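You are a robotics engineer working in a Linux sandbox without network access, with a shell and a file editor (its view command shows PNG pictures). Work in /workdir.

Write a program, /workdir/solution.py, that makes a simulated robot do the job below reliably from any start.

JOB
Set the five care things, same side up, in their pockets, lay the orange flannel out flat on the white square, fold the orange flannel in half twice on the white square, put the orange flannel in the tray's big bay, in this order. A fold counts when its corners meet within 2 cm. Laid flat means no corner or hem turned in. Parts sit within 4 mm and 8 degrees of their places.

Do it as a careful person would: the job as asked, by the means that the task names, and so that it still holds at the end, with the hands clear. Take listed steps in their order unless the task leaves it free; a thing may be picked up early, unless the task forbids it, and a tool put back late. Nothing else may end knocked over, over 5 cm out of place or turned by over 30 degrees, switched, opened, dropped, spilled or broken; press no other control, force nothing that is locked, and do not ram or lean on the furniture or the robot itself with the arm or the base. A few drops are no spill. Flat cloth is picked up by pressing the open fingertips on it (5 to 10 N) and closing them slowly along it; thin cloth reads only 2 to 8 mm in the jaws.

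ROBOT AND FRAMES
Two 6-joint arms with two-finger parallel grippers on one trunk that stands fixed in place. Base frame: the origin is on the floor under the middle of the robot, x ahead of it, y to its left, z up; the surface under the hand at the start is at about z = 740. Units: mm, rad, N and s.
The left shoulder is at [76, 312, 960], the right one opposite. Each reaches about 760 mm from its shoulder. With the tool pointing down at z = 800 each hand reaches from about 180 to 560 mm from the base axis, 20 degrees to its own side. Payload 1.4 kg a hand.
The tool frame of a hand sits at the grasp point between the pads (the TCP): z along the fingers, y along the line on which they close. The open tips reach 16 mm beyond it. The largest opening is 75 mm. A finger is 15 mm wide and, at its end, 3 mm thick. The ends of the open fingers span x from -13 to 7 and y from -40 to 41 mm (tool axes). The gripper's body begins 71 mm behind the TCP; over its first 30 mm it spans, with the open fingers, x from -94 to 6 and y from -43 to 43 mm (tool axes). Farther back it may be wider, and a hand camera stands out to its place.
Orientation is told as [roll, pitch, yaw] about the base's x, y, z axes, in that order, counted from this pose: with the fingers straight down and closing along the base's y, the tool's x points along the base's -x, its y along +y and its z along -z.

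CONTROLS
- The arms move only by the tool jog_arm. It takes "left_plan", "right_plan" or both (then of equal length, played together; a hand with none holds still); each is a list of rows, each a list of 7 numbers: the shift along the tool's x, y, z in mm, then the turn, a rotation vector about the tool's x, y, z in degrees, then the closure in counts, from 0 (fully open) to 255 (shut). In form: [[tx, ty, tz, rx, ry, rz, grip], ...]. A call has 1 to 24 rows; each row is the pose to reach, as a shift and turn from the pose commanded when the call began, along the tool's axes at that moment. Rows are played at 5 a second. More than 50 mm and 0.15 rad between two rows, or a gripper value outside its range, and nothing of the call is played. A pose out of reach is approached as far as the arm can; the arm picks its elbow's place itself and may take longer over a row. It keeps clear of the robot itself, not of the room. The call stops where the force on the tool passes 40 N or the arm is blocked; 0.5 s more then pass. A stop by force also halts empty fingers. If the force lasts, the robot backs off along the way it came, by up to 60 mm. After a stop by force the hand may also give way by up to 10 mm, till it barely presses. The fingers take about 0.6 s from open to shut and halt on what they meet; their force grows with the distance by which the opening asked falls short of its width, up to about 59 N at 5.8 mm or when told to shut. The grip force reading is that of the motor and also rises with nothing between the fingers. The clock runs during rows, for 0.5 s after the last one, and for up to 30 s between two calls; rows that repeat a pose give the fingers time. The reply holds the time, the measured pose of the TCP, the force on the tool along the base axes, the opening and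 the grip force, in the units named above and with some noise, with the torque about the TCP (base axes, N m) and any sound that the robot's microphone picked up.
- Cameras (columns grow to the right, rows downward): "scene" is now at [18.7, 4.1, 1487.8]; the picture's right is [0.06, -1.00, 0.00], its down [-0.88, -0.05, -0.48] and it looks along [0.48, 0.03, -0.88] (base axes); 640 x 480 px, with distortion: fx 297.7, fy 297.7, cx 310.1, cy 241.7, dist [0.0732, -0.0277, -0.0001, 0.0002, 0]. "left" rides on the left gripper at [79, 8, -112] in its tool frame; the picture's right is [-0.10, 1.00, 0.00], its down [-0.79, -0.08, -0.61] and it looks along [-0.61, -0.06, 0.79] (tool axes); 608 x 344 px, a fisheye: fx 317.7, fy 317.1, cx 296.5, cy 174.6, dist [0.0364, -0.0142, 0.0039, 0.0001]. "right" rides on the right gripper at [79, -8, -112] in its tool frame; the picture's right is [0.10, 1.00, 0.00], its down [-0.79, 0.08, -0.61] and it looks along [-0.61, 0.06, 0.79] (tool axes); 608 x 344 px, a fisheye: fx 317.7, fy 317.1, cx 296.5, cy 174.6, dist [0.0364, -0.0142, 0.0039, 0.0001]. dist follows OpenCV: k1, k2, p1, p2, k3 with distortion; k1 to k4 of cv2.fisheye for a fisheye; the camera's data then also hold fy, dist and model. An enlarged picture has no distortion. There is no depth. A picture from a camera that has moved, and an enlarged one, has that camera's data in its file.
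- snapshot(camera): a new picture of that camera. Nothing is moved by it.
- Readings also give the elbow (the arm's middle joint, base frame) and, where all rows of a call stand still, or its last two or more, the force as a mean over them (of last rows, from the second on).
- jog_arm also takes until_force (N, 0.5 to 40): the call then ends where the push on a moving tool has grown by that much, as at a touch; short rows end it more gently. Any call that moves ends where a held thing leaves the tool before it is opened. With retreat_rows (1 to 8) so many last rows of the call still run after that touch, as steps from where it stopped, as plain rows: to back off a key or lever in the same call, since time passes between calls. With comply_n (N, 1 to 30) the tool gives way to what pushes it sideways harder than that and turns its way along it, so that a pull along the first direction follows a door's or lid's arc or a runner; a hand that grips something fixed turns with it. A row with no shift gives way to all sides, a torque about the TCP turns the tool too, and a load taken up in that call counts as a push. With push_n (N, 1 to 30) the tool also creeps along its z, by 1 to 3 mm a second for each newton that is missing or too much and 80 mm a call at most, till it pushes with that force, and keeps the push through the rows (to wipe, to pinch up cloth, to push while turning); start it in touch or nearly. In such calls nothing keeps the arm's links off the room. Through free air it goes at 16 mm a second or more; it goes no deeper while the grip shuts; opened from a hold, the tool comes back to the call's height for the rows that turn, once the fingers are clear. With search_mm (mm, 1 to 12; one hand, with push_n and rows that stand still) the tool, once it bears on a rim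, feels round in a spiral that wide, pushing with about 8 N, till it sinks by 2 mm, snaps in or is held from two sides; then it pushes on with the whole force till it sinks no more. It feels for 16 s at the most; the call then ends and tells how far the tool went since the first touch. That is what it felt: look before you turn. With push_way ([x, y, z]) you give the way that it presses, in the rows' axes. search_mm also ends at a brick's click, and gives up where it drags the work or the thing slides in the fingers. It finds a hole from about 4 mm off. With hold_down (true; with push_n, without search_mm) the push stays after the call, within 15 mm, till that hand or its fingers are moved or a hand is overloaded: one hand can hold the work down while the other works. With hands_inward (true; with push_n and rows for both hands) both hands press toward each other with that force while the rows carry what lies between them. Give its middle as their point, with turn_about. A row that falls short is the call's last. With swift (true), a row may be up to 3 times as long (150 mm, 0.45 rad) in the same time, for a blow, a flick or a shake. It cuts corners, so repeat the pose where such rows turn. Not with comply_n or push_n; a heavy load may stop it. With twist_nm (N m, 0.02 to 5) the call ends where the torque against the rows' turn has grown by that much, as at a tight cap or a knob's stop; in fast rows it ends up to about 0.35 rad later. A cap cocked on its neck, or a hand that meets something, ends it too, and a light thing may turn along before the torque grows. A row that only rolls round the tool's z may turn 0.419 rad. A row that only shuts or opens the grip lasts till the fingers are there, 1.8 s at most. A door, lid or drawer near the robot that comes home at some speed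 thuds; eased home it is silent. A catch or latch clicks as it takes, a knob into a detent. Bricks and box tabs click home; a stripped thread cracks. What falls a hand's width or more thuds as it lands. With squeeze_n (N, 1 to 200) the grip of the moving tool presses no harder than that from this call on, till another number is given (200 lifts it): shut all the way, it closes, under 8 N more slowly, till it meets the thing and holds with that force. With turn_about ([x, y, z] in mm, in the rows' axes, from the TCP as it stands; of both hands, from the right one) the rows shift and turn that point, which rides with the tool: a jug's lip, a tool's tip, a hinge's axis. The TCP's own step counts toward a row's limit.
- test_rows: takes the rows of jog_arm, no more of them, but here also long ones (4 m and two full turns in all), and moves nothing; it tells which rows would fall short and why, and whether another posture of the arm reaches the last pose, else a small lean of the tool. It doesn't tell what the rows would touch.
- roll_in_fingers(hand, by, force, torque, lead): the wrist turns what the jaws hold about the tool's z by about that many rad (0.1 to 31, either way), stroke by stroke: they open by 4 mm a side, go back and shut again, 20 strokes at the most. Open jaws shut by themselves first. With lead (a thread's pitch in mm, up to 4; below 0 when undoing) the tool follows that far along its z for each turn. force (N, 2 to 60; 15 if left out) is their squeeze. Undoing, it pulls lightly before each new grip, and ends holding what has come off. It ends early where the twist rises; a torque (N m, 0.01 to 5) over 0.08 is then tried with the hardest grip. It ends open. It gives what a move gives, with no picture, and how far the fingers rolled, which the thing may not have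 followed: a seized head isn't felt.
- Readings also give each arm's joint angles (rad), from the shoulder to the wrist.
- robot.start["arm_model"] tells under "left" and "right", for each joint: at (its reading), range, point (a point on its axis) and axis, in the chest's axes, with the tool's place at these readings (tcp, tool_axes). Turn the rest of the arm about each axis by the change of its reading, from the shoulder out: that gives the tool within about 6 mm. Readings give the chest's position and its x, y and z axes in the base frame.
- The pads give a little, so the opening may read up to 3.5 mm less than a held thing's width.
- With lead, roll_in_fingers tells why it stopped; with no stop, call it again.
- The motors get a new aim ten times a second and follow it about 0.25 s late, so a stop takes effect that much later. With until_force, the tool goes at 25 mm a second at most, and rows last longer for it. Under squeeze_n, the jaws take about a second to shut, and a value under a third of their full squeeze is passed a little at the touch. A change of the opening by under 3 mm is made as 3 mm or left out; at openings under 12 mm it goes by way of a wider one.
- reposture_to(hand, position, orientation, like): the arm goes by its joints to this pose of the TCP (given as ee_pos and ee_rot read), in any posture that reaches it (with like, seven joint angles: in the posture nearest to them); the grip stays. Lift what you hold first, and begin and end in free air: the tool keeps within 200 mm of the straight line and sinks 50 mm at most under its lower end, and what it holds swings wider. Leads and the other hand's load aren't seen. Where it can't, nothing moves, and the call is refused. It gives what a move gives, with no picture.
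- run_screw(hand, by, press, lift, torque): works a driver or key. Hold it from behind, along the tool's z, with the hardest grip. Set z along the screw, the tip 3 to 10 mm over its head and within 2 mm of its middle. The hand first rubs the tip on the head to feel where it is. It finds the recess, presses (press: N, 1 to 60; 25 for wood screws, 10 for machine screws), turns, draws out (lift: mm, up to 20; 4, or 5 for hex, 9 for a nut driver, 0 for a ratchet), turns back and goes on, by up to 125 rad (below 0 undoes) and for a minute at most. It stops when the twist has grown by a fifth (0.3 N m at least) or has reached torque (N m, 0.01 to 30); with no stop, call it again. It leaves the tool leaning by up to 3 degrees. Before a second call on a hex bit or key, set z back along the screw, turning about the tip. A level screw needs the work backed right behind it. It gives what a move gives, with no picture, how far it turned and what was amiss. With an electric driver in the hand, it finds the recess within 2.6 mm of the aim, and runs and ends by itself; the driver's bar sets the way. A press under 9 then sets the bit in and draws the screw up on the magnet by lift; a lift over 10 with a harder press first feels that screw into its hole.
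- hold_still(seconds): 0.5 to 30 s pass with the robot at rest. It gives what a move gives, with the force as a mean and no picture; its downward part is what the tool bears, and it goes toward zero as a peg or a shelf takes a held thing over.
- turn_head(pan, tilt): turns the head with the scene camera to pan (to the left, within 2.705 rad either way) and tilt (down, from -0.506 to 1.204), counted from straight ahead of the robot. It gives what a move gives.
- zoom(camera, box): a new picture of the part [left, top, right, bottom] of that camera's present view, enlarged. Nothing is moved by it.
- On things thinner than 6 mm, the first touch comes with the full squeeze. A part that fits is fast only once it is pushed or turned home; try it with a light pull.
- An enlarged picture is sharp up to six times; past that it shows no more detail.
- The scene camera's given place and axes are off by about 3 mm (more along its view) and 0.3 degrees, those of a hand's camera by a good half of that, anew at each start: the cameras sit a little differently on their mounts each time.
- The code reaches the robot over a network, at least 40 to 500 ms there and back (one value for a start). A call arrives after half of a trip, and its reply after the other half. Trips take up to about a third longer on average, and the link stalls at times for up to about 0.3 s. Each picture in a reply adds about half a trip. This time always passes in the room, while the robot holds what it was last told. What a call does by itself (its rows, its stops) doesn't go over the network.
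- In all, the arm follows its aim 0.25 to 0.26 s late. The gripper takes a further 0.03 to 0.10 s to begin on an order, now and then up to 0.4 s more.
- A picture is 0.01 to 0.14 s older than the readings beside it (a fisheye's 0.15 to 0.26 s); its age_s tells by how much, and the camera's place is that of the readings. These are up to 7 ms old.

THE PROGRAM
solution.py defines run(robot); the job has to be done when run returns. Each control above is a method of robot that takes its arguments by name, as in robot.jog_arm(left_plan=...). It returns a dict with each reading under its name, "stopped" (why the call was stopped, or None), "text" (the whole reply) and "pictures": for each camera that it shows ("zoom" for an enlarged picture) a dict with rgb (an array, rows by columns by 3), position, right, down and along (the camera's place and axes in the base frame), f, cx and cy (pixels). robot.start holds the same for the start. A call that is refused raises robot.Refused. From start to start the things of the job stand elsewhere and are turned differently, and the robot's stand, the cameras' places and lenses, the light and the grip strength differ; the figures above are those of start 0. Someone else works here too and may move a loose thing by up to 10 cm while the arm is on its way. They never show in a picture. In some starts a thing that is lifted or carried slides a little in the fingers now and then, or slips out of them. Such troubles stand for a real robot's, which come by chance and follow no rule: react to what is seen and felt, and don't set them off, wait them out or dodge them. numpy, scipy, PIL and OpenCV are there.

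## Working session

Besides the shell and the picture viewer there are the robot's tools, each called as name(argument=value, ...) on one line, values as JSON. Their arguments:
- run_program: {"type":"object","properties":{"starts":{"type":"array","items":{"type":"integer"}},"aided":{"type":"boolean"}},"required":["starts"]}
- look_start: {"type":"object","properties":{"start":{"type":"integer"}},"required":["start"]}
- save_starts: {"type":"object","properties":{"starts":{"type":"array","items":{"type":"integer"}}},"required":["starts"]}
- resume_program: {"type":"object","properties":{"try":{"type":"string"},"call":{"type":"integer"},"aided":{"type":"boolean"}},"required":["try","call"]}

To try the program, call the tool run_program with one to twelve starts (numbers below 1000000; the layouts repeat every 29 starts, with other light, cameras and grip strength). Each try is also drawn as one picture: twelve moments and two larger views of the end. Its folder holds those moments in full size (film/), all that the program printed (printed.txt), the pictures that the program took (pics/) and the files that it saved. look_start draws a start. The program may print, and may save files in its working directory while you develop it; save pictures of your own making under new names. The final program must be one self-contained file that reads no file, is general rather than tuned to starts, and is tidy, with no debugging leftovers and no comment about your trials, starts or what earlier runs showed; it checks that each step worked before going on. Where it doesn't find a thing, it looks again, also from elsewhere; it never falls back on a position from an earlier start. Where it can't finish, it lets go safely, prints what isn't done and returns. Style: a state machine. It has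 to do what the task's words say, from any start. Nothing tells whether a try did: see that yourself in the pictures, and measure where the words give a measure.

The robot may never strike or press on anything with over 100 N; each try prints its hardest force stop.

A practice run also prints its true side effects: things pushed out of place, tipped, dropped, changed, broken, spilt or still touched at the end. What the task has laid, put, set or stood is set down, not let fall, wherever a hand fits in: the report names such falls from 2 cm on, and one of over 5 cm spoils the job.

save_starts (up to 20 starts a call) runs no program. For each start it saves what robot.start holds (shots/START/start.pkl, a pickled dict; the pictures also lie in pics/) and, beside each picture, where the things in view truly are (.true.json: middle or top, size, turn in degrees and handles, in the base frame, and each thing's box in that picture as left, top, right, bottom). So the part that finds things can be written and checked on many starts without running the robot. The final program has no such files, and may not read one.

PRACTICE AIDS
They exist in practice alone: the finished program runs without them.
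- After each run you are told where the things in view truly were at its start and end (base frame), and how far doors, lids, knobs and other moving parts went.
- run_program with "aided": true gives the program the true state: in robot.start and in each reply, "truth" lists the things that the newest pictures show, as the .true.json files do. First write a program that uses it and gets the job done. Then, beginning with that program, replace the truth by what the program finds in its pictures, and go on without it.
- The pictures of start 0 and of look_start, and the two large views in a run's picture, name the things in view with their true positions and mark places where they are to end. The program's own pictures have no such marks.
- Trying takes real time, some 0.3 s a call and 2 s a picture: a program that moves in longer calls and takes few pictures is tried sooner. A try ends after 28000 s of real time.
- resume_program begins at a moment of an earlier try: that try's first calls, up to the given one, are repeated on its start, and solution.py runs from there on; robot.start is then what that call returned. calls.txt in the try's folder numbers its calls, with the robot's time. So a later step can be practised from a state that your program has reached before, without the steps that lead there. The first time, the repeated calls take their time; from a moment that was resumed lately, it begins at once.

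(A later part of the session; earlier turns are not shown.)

View /workdir/v/o.png

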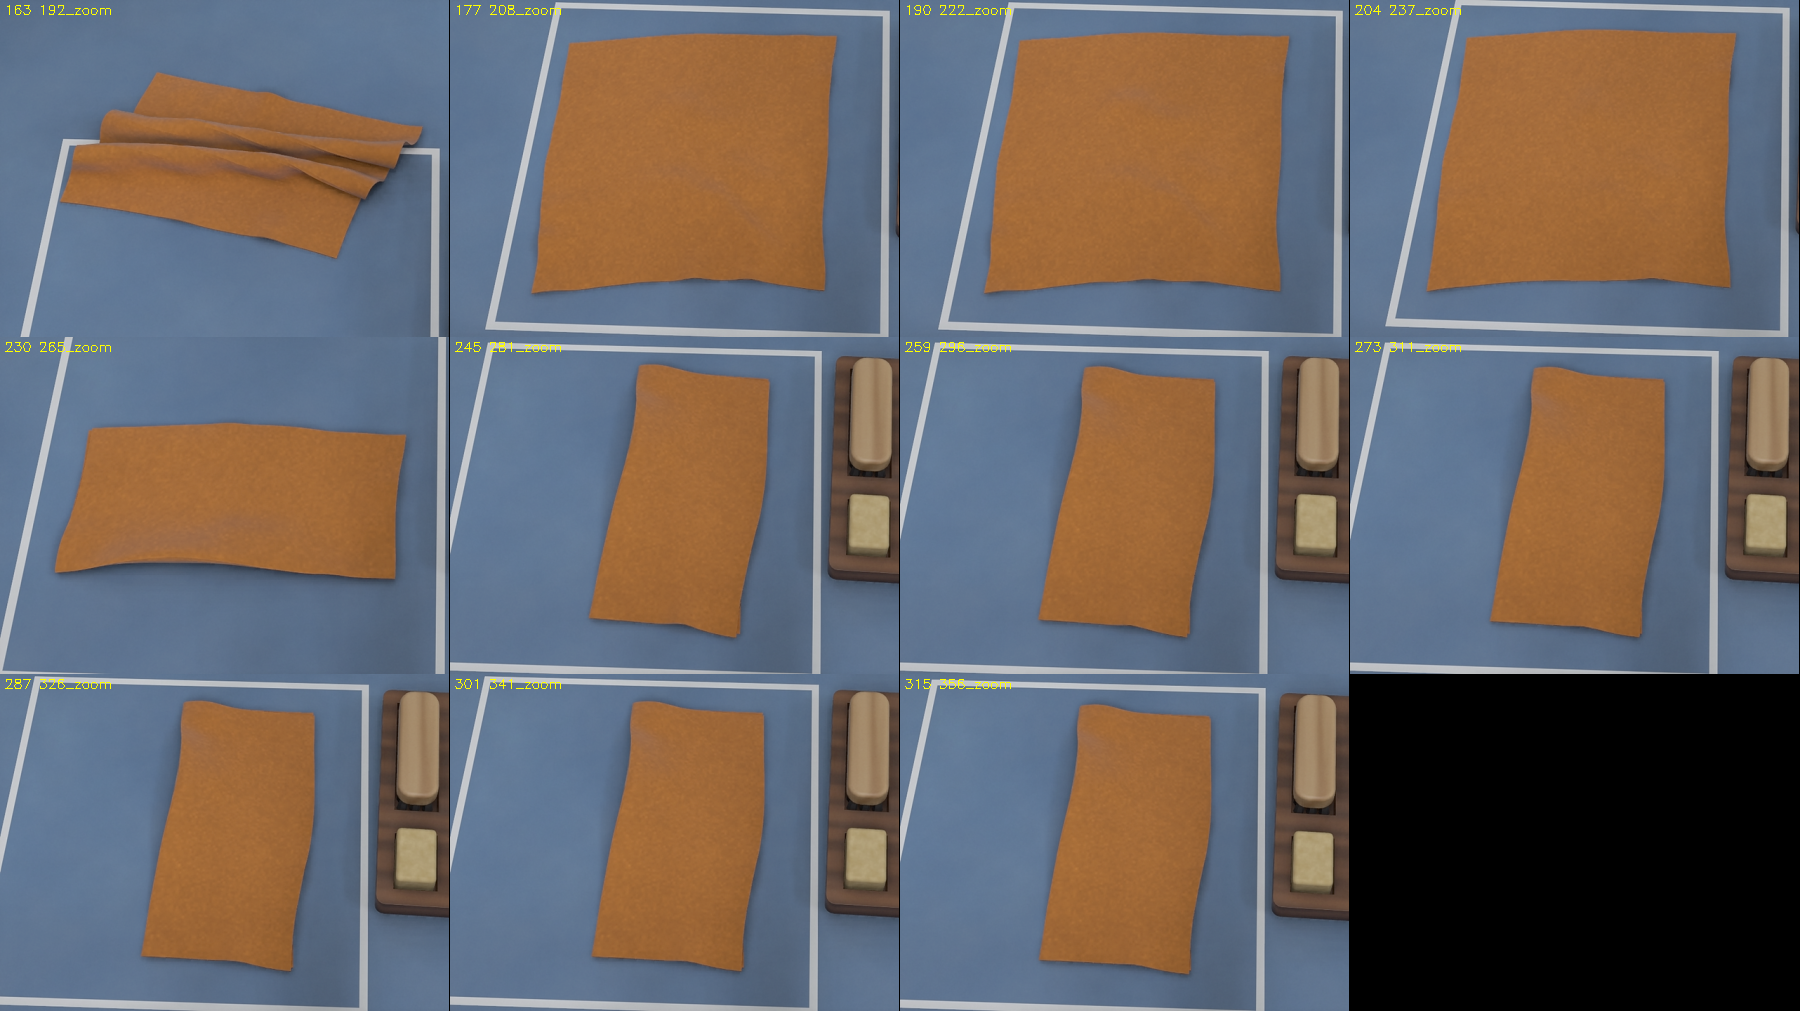

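```bash
cd /workdir && wc -l src/*.py && cat dev/t30.py && cat src/l_scoop.py
```

```text
   119 src/a_geom.py
    79 src/b_kin.py
   174 src/c_edges.py
   122 src/d_shapes.py
   309 src/e_arm.py
   189 src/f_scene.py
   372 src/g_plan.py
   123 src/h_survey.py
   174 src/i_hands.py
   213 src/j_porter.py
   103 src/k_flannel.py
   148 src/l_scoop.py
   272 src/m_folder.py
   264 src/n_second.py
   211 src/z_main.py
  2872 total
import sys,glob,pickle,os,json
src=open('/workdir/solution.py').read().split('run=guarded(run)')[0]; exec(src)
class Rb: pass
def load(run,ck):
    d=f'/workdir/runs/{run}/'; st,LG,_=pickle.load(open(d+'log.pkl','rb'))
    fs=[f for f in sorted(glob.glob(d+'pics/*.png'),key=lambda f:int(os.path.basename(f).split('_')[0])) if not os.path.basename(f).startswith('000_')]
    calls=[i for i,(nm,k,r) in enumerate(LG,1) for c in (r.get('pictures') or {})]; fs=fs[len(fs)-len(calls):]
    j=resume(Rb(),'/workdir/runs/'+ck)
    def goto(c):
        j.link.last=next(r for n,k,r in LG[:c][::-1] if 'left_ee_pos' in r)
        n,k,r=LG[c-1]
        if r.get('pictures'):
            cam=list(r['pictures'])[0]; p=dict(r['pictures'][cam]); p['rgb']=cv2.imread(fs[calls.index(c)])[...,::-1].copy()
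            j.link.call=lambda *a,**k:{'pictures':{cam:p}}
    return j,goto,LG
if __name__=='__main__':
    ims=[]
    for run,ck,c0,c in (('148_start128','148_start128/ck_stow.pkl',392,403),('141_start3','141_start3/ck_spin.pkl',412,426),('141_start22','141_start22/ck_spin.pkl',414,425),
        ('148_start128','148_start128/ck_stow.pkl',436,440),('148_start128','148_start128/ck_stow.pkl',490,494),('141_start3','141_start3/ck_spin.pkl',479,483)):
        j,goto,LG=load(run,ck); a=j.hands.right; goto(c0); p0=level(a.tip); way=unit(a.tool[:3,2]*[1,1,0]); goto(c); v=a.picture()
        G=p0+np.arange(60,-60,-.5)[:,None,None]*-across(way)+np.arange(60,-60,-.5)[None,:,None]*way
        im=np.ascontiguousarray(from_above(v,v.rgb,G)); im[::20,120]=255; im[120,::20]=255; im[118:123,118:123]=(255,0,0)
        t=a.tip-p0; print(run,c,(t@-across(way)).round(),(t@way).round(),t[2].round())
        ims.append(np.vstack([cv2.resize(im,(300,300)),cv2.resize(v.rgb[0:300,150:450],(300,300))])[...,::-1])
    cv2.imwrite('/workdir/v/o.png',np.hstack(ims))
def fingertips(point, height, yaw, tilt=0.0, lean=0.0):
    R = tool_axes(yaw, tilt, lean)
    return pose(R, level(point, height) - R @ TIP)


def hands_apart(one, other):
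    """The gap between two shut hands at these poses."""
    return np.linalg.norm(apply(one, hand_points(5))[:, None] - apply(other, hand_points(5)), axis=-1).min()


def arm_line(arm, tool):
    """Points along the middle of the arm's two long links, when the hand is at a pose within its reach."""
    shoulder, elbow, wrist = arm.kin.chain(arm.easy_joints(tool, 0.0))[1][1:4]
    return np.vstack([np.linspace(shoulder, elbow, 8), np.linspace(elbow, wrist, 12)])


def hand_is_clear(table, arm, tool, opening=5, margin=9, fold=math.pi):
    """Whether the arm reaches the pose with its elbow folded no more than told, clear of the robot,
    and with the hand clear of all but the table and the flannel."""
    q = arm.easy_joints(tool, 0.52)
    if q is None or q[2] > fold or np.linalg.norm(np.maximum(arm.kin.chain(q)[1][3, ::2] - [PLATFORM_EDGE, PLATFORM_TOP], 0)) < 58:
        return False
    points = np.maximum(apply(tool, hand_points(opening, 46)), [0, -np.inf, TABLE + BAY_FLOOR + margin + 1])
    return table.clearance(points, "cloth") > margin


def orange_at(view, points):
    """At which of the points of a grid a hand's camera sees the flannel."""
    colours = tints(view)
    return from_above(view, np.float32(colours[..., 0] - colours[..., 1]), points) > 0.9


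class Scoop:
    """A hand that holds the flannel's edge flat, with one finger under it and one on it.

    heading: the way the fingers point, with the hand's camera toward the robot's middle;
    dip: how steeply they point down with the jaws open. As the jaws shut, they must point down more."""

    GAPE, FINGER = 58.0, 2.85

    def __init__(self, arm, heading, dip=0.33):
        self.arm, self.heading, self.side, self.dip = arm, heading, arm.sign, dip
        self.way, self.floor, self.place = toward(heading), 0.0, None

    @classmethod
    def find(cls, table, arm, point, way, turns=(0, 0.1, -0.1, 0.2, -0.2, 0.3, -0.3)):
        """A scoop that can slide under the flannel's edge at the point, as near as may be along the way; or None."""
        places = ((-20, 0, 0, cls.GAPE), (-20, 0, 30, cls.GAPE), (22, 10, 0, cls.GAPE), (22, -10, 0, cls.GAPE), (22, 0, 2, 3))
        options = itertools.product((0.33, 0.38, 0.45, 0.53, 0.62, 0.72), turns)
        for dip, turn in sorted(options, key=lambda option: option[0] + abs(option[1]) / 2):
            scoop = cls(arm, angle_of(way) + turn, dip)
            if all(hand_is_clear(table, arm, scoop.pose(point + scoop.way * depth + across(way) * aside, height, opening=gap), gap)
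                   for depth, aside, height, gap in places):
                return scoop
        return None

    def pose(self, point, height, dip=None, opening=3.0, turn=0.0):
        """The tool's pose with the lower fingertip over the point."""
        heading, dip = self.heading + turn, dip or self.dip + 0.18 * (1 - opening / self.GAPE)
        return fingertips(point + toward(heading) * math.sin(dip) * opening / 2, self.floor + height + math.cos(dip) * opening / 2,
                          heading + self.side * math.pi / 2, 0, self.side * (dip - math.pi / 2))

    def rolled(self, point, height, dip, roll, turn):
        """The pose of the shut jaws, rolled about the fingers."""
        tool = self.pose(point, height, dip, turn=turn)
        R = tool[:3, :3] @ rot_z(roll)
        return pose(R, apply(tool, TIP) - R @ TIP)

    def track(self, table, point, stations, margin):
        """Clear poses of the shut jaws at stations about the point (ahead, to the left, height, best dip); or None.
        Where they have to dip more, they leave room beneath for the flannel's bend."""
        tools = []
        for run, aside, height, best in stations:
            options = (self.pose(point + self.way * run + across(self.way) * aside, height + 18 * max(0.0, dip - best), dip)
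                       for dip in sorted(np.arange(0.3, 1.25, 0.1), key=lambda dip: abs(dip - best)))
            tools.append(next((tool for tool in options if hand_is_clear(table, self.arm, tool, 12, margin, 2.84)), None))
            if tools[-1] is None:
                return None
        return tools

    @property
    def tip(self):
        """The lower fingertip."""
        tips = apply(self.arm.tool, TIP + np.outer([-0.5, 0.5], [0, self.arm.opening, 0]))
        return tips[tips[:, 2].argmin()]

    def work_jaws(self, opening):
        """Open or close the jaws while the lower finger stays just over the table."""
        arm, gaps = self.arm, np.linspace(self.arm.opening, opening, 9)[[1, 2, 3, 4, 5, 6, 7, 8, 8]]
        heights = np.linspace(self.tip[2] - TABLE - self.floor, 2, 4)[[1, 2] + [3] * 7]
        tools = [self.pose(level(self.tip), height, opening=max(3.0, gap)) for height, gap in zip(heights, gaps)]
        arm.play([arm.kin.forward(arm.need_joints(tool)) for tool in tools], [counts(gap) for gap in gaps])

    def touch_down(self, hands, point):
        """Set the lower fingertip on the table."""
        self.arm.grip = counts(self.GAPE)
        hands.press({self.arm: self.pose(point, 0, opening=self.GAPE)}, 2)
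        self.floor = self.tip[2] - TABLE

    def slide(self, *points):
        """Slide the lower fingertip along the table; gives how far it lags behind the last point."""
        arm = self.arm
        stopped = arm.move(*[self.pose(point, 0, opening=arm.opening) for point in points], step=4, rest=2, push_n=2, push_way=arm.down())
        note('slid', stopped, self.floor, (self.tip - points[-1]) @ self.way, (self.tip - points[-1]) @ across(self.way), arm.force)  #D
        if FILM[2:]: tipshot(arm, 60)  #D
        if stopped:
            raise Trouble(stopped)
        return level(points[-1]) - level(self.tip)

    def enter(self, door, depth):
        """Slide the finger in at a point of the flannel's edge; gives that point as it has to be aimed at."""
        lag = self.slide(door - self.way * 21, door - self.way * 9)
        self.slide(door + lag - self.way * 5, door + lag + self.way * depth)
        return door + lag

    def opening_in(self, edge, reach):
        """The nearest place within reach of a point of the flannel's edge at which that stands well off the table, and the height."""
        view, way, edge = self.arm.picture(), self.way, level(edge, self.floor - self.FINGER)
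        spots, heights, eye = np.arange(-36, 37.0), np.arange(-14, 26, 0.5), view.T[:3, 3]
        for _ in range(3):
            profile = heights[orange_at(view, edge + spots[:, None, None] * across(way) + heights[:, None] * UP).argmax(1)]
            if (profile > heights[0]).sum() < 20:
                raise Trouble("the flannel is not where it was")
            ray = edge + UP * np.percentile(profile[profile > heights[0]], 15) - eye
            edge = edge + way * ((eye + ray * (edge[2] - eye[2]) / ray[2] - edge) @ way)
        room = np.convolve(profile, np.ones(11) / 11, "same")
        best = np.where(np.abs(spots) <= reach, np.minimum(room, 12) - 0.05 * np.abs(spots), -np.inf).argmax()
        note('opening', spots[best], room[best], profile[::4], (edge - self.tip) @ way)  #D
        return edge + across(way) * spots[best], room[best]

    def clamp(self, least):
        """Shut the jaws just over the table; gives whether they hold cloth that is at least this thick."""
        for attempt in range(3):
            if attempt:
                self.work_jaws(26)
            self.work_jaws(least + 5)
            self.arm.shut()
            if self.arm.opening < least + 5:
                break
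        self.place = level(self.tip)
        return self.arm.opening > least

    def leaves_layer(self):
        """Whether some of the flannel still lies on the table where the clamp has been raised from it."""
        ahead, aside = np.arange(2, 37.0, 2)[:, None, None], np.arange(-2, 18.0, 2)[:, None]
        orange = orange_at(self.arm.picture(), self.place + ahead * self.way - aside * self.side * across(self.way))
        note('beneath', orange.mean(), self.arm.opening)  #D
        return orange.mean() > 0.15
```

```bash
cd /workdir && cat src/n_second.py
```

```text
class HemWork(ClothWork):
    """Clamps hems that lie on each other at the flannel's right side, near a corner.

    GAPS: the openings through which the left hand gathers them, BACK from their edge; STEP: how much lower its outer
    finger is held, to bear hard enough to take the lowest layer along; LEAD: how much farther out that finger is told
    to go as it lets the hems out again; FLAP and BITE: how far from the corner and how deep the hems are clamped;
    LEAST: the jaws' reading that shows them to be caught."""

    GAPS, BACK, STEP, LEAD, FLAP, BITE, LEAST = (68, 49, 42), 25.0, 2.0, 5.0, 20.0, 20.0, 1.5

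    def straddle(self, edge, way, outward, inset):
        """Set the left hand's open fingertips on the flannel, the outer one so far inside its edge."""
        arm, point = self.left, edge - outward * (inset + self.GAPS[0] / 2)
        tool = nudged(fingertips(point, 0, angle_of(-way), 0.65), [0, 0, 0, *(across(outward) * self.STEP / self.GAPS[0])], point)
        arm.grip = counts(self.GAPS[0])
        self.hands.travel({arm: shifted(tool, UP * 30)}, 4)
        self.hands.sight(arm, arm.picture(), rough=True)
        self.hands.press({arm: tool}, 3)

    def bear_down(self, way, force):
        """Press the left hand's fingertips down, and a little along the way, since they lean against it."""
        arm = self.left
        for give in (0.15, 0.2, 0.25, 0.3, 0.35):
            note('borne', arm.force, arm.torque)  #D
            if arm.force[2] > force - 4:
                break
            arm.play([shifted(arm.aim, (way * 0.9 - UP) * give * (force - arm.force[2]))] * 2)

    def gather(self, gap, outward, lead=0.0):
        """Close or open the left hand's fingers by the outer one alone, which keeps its height and takes the flannel
        along. lead: how much farther out the hand is told to go, for the play in its joints."""
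        arm = self.left
        for _ in range(3):
            gaps, tip = np.linspace(arm.opening, gap, 6)[[1, 2, 3, 4, 5, 5]], apply(arm.aim, TIP)
            moves = [[*(outward * (lead + (g - arm.opening) / 2)), *(across(outward) * self.STEP * (1 / g - 1 / arm.opening))] for g in gaps]
            stopped = arm.play([nudged(arm.aim, move, tip) for move in moves], [counts(g) for g in gaps])
            note('gathered', arm.opening, arm.tip, arm.force, stopped)  #D
            if not stopped or abs(arm.opening - gap) < 3:
                break

    def clamp_hems(self, flannel, corner, tries):
        """The left hand gathers the hems into an arch, the right one slides a finger in, and the left one lets the
        arch out again. The right one then slides along toward the corner and shuts."""
        left, way = self.left, across(flannel.along)
        outward, corner = unit(flannel.along * Flannel.CORNERS[corner, 0]), flannel.corners[corner]
        hem = flannel.reach_from(corner - outward * self.FLAP, -way)
        scoop = Scoop.find(self.table, self.right, hem, way)
        if scoop is None:
            raise Trouble("the flannel is out of reach")
        self.straddle(flannel.reach_from(hem + way * self.BACK, outward), way, outward, (10, 14, 7)[tries % 3])
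        force = min(27, 18 + 3 * tries)
        for gap in self.GAPS[1:]:
            self.bear_down(way, force)
            self.gather(gap, outward)
            hem = level(left.tip) - way * self.BACK
            if gap == self.GAPS[1]:
                scoop.touch_down(self.hands, hem + across(way) * 6 - scoop.way * 20)
            door, height = scoop.opening_in(hem, gap / 2 - 11)
            if height > 6:
                door = scoop.enter(door, self.BITE / 2)
                break
        self.bear_down(way, force)
        self.gather(self.GAPS[0] - 8, outward, self.LEAD)
        if height > 6:
            scoop.slide(door + scoop.way * self.BITE)
        self.hands.lift_off([left], 25)
        self.hands.back_off(left, 55)
        if height <= 6:
            raise Trouble("the flannel's hems did not rise")
        scoop.slide(level(scoop.tip) + outward * max(0.0, (corner - scoop.tip) @ outward - self.FLAP) + way * 2)
        if not scoop.clamp(self.LEAST):
            raise Trouble("the flannel's hems were not caught")
        if FILM: tipshot(scoop.arm, 60)  #D
        return scoop


class SecondFold(HemWork):
    """Clamps both far corners of the doubled flannel and turns that end over, like a page, onto the near end."""

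    def best_places(self):
        """Places on the square for the doubled flannel, first those at which the hands have most room."""
        middle = self.table.square[:3, 3]
        places = [level([np.clip(392, middle[0] - 35, middle[0] + 35), middle[1] + aside]) for aside in range(-45, 90, 10)]

        def awkwardness(place):
            scoops = [Scoop.find(self.table, self.right, place + [108, aside, 0], toward(math.pi / 2), [0]) for aside in (-58, -70)]
            return math.inf if None in scoops else scoops[1].dip + abs(place[1] - 125) / 1000

        return sorted(places, key=awkwardness)

    def lies_ready(self, flannel, spare):
        """Whether it lies lengthwise, with room for the right hand at its hems."""
        corners = flannel.corners
        length = corners[1:3].mean(0) - corners[[0, 3]].mean(0)
        return (np.linalg.norm(length) > flannel.SIDE - 16 - spare and abs(angle_of(length)) < 0.13 + spare / 100
                and np.linalg.norm(flannel.middle - self.best_places()[0]) < 25 + spare
                and Scoop.find(self.table, self.right, corners[1] - flannel.along * 15, across(flannel.along)) is not None)

    def turn_strip(self, flannel):
        """Draw both ends round and apart till it lies lengthwise, with the hems toward the right hand."""
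        corners = flannel.corners
        length = max(corners[2:].mean(0) - corners[:2].mean(0), corners[1:3].mean(0) - corners[[0, 3]].mean(0), key=np.linalg.norm)
        holds = flannel.middle + np.outer([1, -1], length / 2 - unit(length) * 26)
        self.swing(holds, flannel.middle, self.best_places(), -angle_of(length) * 1.07,
                   2 + max(0.0, flannel.SIDE - np.linalg.norm(length)) / 2)

    def clamp_crease(self, flannel, along):
        """The left hand clamps the crease near the far corner. Gives the scoop, and the flannel as it lay before."""
        way = across(along)
        crease = flannel.reach_from(flannel.corners[2] - along * self.FLAP, way)
        scoop = Scoop.find(self.table, self.left, crease, -way)
        for depth in (18, 24, 30) if scoop else ():
            self.left.grip = counts(scoop.GAPE)
            self.hands.travel({self.left: scoop.pose(crease - scoop.way * 30, 30, opening=scoop.GAPE)}, 1, 45)
            flannel = self.look()
            crease = flannel.reach_from(flannel.corners[2] - along * self.FLAP, way)
            scoop.touch_down(self.hands, crease - scoop.way * 18)
            scoop.slide(crease + scoop.way * depth)
            if scoop.clamp(1.0):
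                return scoop, flannel
            self.let_go(self.left)
        raise Trouble("the flannel's crease was not caught")

    def page(self, scoop, start, end):
        """The poses in which a clamp goes over in an arch and turns upside down, as far as the arm allows."""
        arm, radius, tools = scoop.arm, np.linalg.norm(end - start) / 2, []
        options = sorted(itertools.product(np.arange(0, 0.6, 0.05), np.arange(0, 1.4, 0.1), (0, 0.1, -0.1, 0.2, -0.2, 0.3, -0.3)),
                         key=lambda option: np.sum((np.array(option) * [2, 1, 2.5]) ** 2))
        for angle in np.arange(1, 13) / 12 * math.pi:
            reach = radius * (1 - 0.1 * abs(math.sin(2 * angle))) - 6 * math.sin(angle)
            point = (start + end) / 2 - unit(end - start) * reach * math.cos(angle)
            height = 3 + 1.6 * angle + reach * math.sin(angle)
            for steeper, less, turn in options:
                tool = scoop.rolled(point, height, 0.52 - 0.3 * math.sin(angle) + steeper, arm.sign * (angle - less), turn)
                lowest = apply(tool, hand_points(5, 46))[:, 2].min() - TABLE - scoop.floor
                if lowest > min(height - 6, 14) and hand_is_clear(self.table, arm, tool, 20, 19):
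                    tools.append(tool)
                    if angle > 3 or abs(angle - 1.57) < 0.1: note('page', arm.side, steeper, less, turn)  #D
                    break
            else:
                raise Trouble("the flannel is out of reach")
        return tools

    def fold(self, flannel, tries):
        corners, along = flannel.corners, flannel.along
        way, width = across(along), np.linalg.norm(corners[3] - corners[0])
        hems = self.clamp_hems(flannel, 1, tries)
        crease, flannel = self.clamp_crease(flannel, along)
        flaps = [(corners[1] - hems.tip) @ along + 5, (flannel.corners[2] - crease.tip) @ along - 4]
        slack = width - self.BITE - 16 - (crease.tip - hems.tip) @ way
        self.left.move(crease.pose(level(crease.tip) + way * np.clip(slack, 0, 25), 4), step=6, rest=2)
        scoops = [hems, crease]
        starts = [level(scoop.tip) for scoop in scoops]
        note('flaps', width, slack, np.array(flaps), 'true', ((truly() - starts[0]) @ np.array([along, way]).T).round())  #D
        ends = [near + along * (flap + 3) + way * depth for near, flap, depth in zip(flannel.corners[[0, 3]], flaps, (self.BITE, -16))]
        ends[1] = ends[0] + unit(ends[1] - ends[0]) * np.linalg.norm(starts[1] - starts[0])
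        pages = [self.page(scoop, start, end) for scoop, start, end in zip(scoops, starts, ends)]
        stations = [{self.right: first, self.left: second} for first, second in zip(*pages)]
        home = {arm: arm.tool for arm in stations[0]}
        try:
            self.carry(stations[:3], 14, 3)
            if hems.leaves_layer():
                raise Trouble("one of the flannel's hems was missed")
        except Trouble:
            self.hands.together({arm: [station[arm] for station in (stations[1], stations[0], home)] for arm in home}, 14, 2)
            raise
        self.carry(stations[3:], 14, 2)
        self.make_up_lag(stations[-1], ease=True)
        if FILM: snap(corners[[0, 3]].mean(0) + along * 50, 120)  #D
        self.let_go(*home)


class Stower(HemWork):
    """Takes the folded flannel by its corners with the right hand, and lays it in the tray's bay."""

    LEAD, LEAST = 2.0, 2.4
    LIFT = ((8, 0, 40, 0.6), (35, 0, 90, 0.8), (60, 0, 140, 1.0), (60, 0, 190, 1.0))
    TOW = np.array([(72, 0, 190, 1.0), (72, 0, 150, 1.0), (62, 0, 122, 1.0), (38, 4, 96, 0.9), (10, 14, 66, 0.8),
                    (-17, 28, 38, 0.7), (-31, 37, 19, 0.7), (-37, 42, 11, 0.7)])

    @classmethod
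    def tows(cls, table, arm, margin):
        """The ways to lay the hanging flannel in the bay, each as its awkwardness and its poses."""
        for turn, share, quarter in itertools.product((0, 0.15, -0.15, 0.3, -0.3), (1, 0.6), (0, 1, -1)):
            scoop = Scoop(arm, wrap(yaw_of(table.tray), math.pi / 2) + quarter * math.pi / 2 + turn)
            tools = scoop.track(table, level(apply(table.tray, BAY_CENTRE)), cls.TOW * [1, share, 1, 1], margin)
            if tools:
                dips = np.arcsin([-tool[2, 2] for tool in tools])
                yield np.abs(dips - cls.TOW[:, 3]).sum() + 3 * abs(turn) - share, tools

    @classmethod
    def reaches_bay(cls, table, arm, spare=12.0):
        """Whether the bay will be in reach, with some spare, when all things sit in their pockets."""
        full = copy.copy(table)
        full.tray = shifted(table.tray, toward(arm.bearing(table.tray[:3, 3])) * spare)
        full.things = [Thing(kind, full.pocket_pose(pocket), pocket) for kind in KINDS for pocket in kind.pockets]
        return any(cls.tows(full, arm, 11))

    def way_in(self):
        """The poses that lay the flannel in the bay best."""
        tows = list(self.tows(self.table, self.right, 11)) or list(self.tows(self.table, self.right, 5))
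        if not tows:
            raise Trouble("the bay is out of reach")
        note('tow', min(tows, key=lambda tow: tow[0])[0], len(tows))  #D
        return min(tows, key=lambda tow: tow[0])[1]

    def awkwardness(self, corner, along):
        """How hard it is for the right hand to take the flannel up by a corner at this place."""
        scoop = Scoop.find(self.table, self.right, corner + along * self.FLAP, across(along))
        if scoop is None or not scoop.track(self.table, corner + along * self.FLAP + scoop.way * 22, self.LIFT, 11):
            return math.inf
        return scoop.dip + abs(scoop.heading - angle_of(across(along))) / 2

    def lies_ready(self, flannel, spare):
        return self.awkwardness(flannel.corners[0], flannel.along) < 0.49 + spare

    def draw_near(self, flannel):
        """Draw the flannel under the open left hand to where the right hand has room at its side."""
        middle, turn = flannel.middle, -flannel.turn
        places = sorted((level([x, y]) for x in range(345, 440, 15) for y in range(90, 241, 30)), key=lambda place: np.linalg.norm(place - middle) / 2000
                        + max(self.awkwardness(place + [x, -70, 0], toward(0)) for x in (-75, -50)))
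        spins = ([fingertips(middle + (place - middle) * s, 0, flannel.turn + yaw + turn * s) for s in np.linspace(0, 1, 5)]
                 for place in places for yaw in (math.pi / 4, -math.pi / 4))
        spin = next((tools for tools in spins if all(hand_is_clear(self.table, self.left, tool, 75) for tool in tools)), None)
        if spin is None:
            raise Trouble("the flannel is out of reach")
        self.left.grip = counts(75)
        self.draw_along({self.left: spin}, 8)

    def stow(self, flannel, tries):
        tow = self.way_in()
        scoop = self.clamp_hems(flannel, 0, tries)
        self.hands.park(self.left)
        lift = scoop.track(self.table, level(scoop.tip), self.LIFT, 5)
        if lift is None:
            raise Trouble("the flannel is out of reach")
        self.carry([{self.right: lift[0]}], 10, 3)
        if scoop.leaves_layer():
            raise Trouble("a layer of the flannel was missed")
        self.carry([{self.right: tool} for tool in lift[1:]], 16, 1)
        if FILM: snap(self.right.tip, 120)  #D
        self.carry([{self.right: tow[0]}], 22, 4)
        self.carry([{self.right: tool} for tool in tow[1:4]], 12, 1)
        if FILM: snap(self.right.tip, 140)  #D
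        self.carry([{self.right: tool} for tool in tow[4:]], 12, 2)
        self.make_up_lag({self.right: tow[-1]})
        note('towed', self.right.tip - apply(tow[-1], TIP), self.right.force)  #D
        if FILM: snap(self.right.tip, 140)  #D
        self.let_go(self.right)

    def out_of_bay(self, flannel):
        """The shift that would bring all of the flannel inside the bay's walls."""
        points = apply(inverse(self.table.tray), flannel.view.on_plane(flannel.pixels, TABLE + BAY_FLOOR + 8)) - BAY_CENTRE
        beyond = np.maximum(np.array([points.max(0), -points.min(0)])[:, :2] - np.array(BAY_SIZE) / 2, 0)
        return self.table.tray[:3, :2] @ (beyond[1] - beyond[0])

    def nudge(self, flannel, shift):
        """Draw the flannel a little farther into the bay, by its leading side."""
        start = flannel.middle + unit(shift) * 25
        drag = self.stroke(self.right, start, start + shift + unit(shift) * 10)
        if drag is None:
            raise Trouble("the flannel is out of reach")
        drag.tool = shifted(drag.tool, UP * (BAY_FLOOR + 8))
        self.hands.draw([drag], 7)
```

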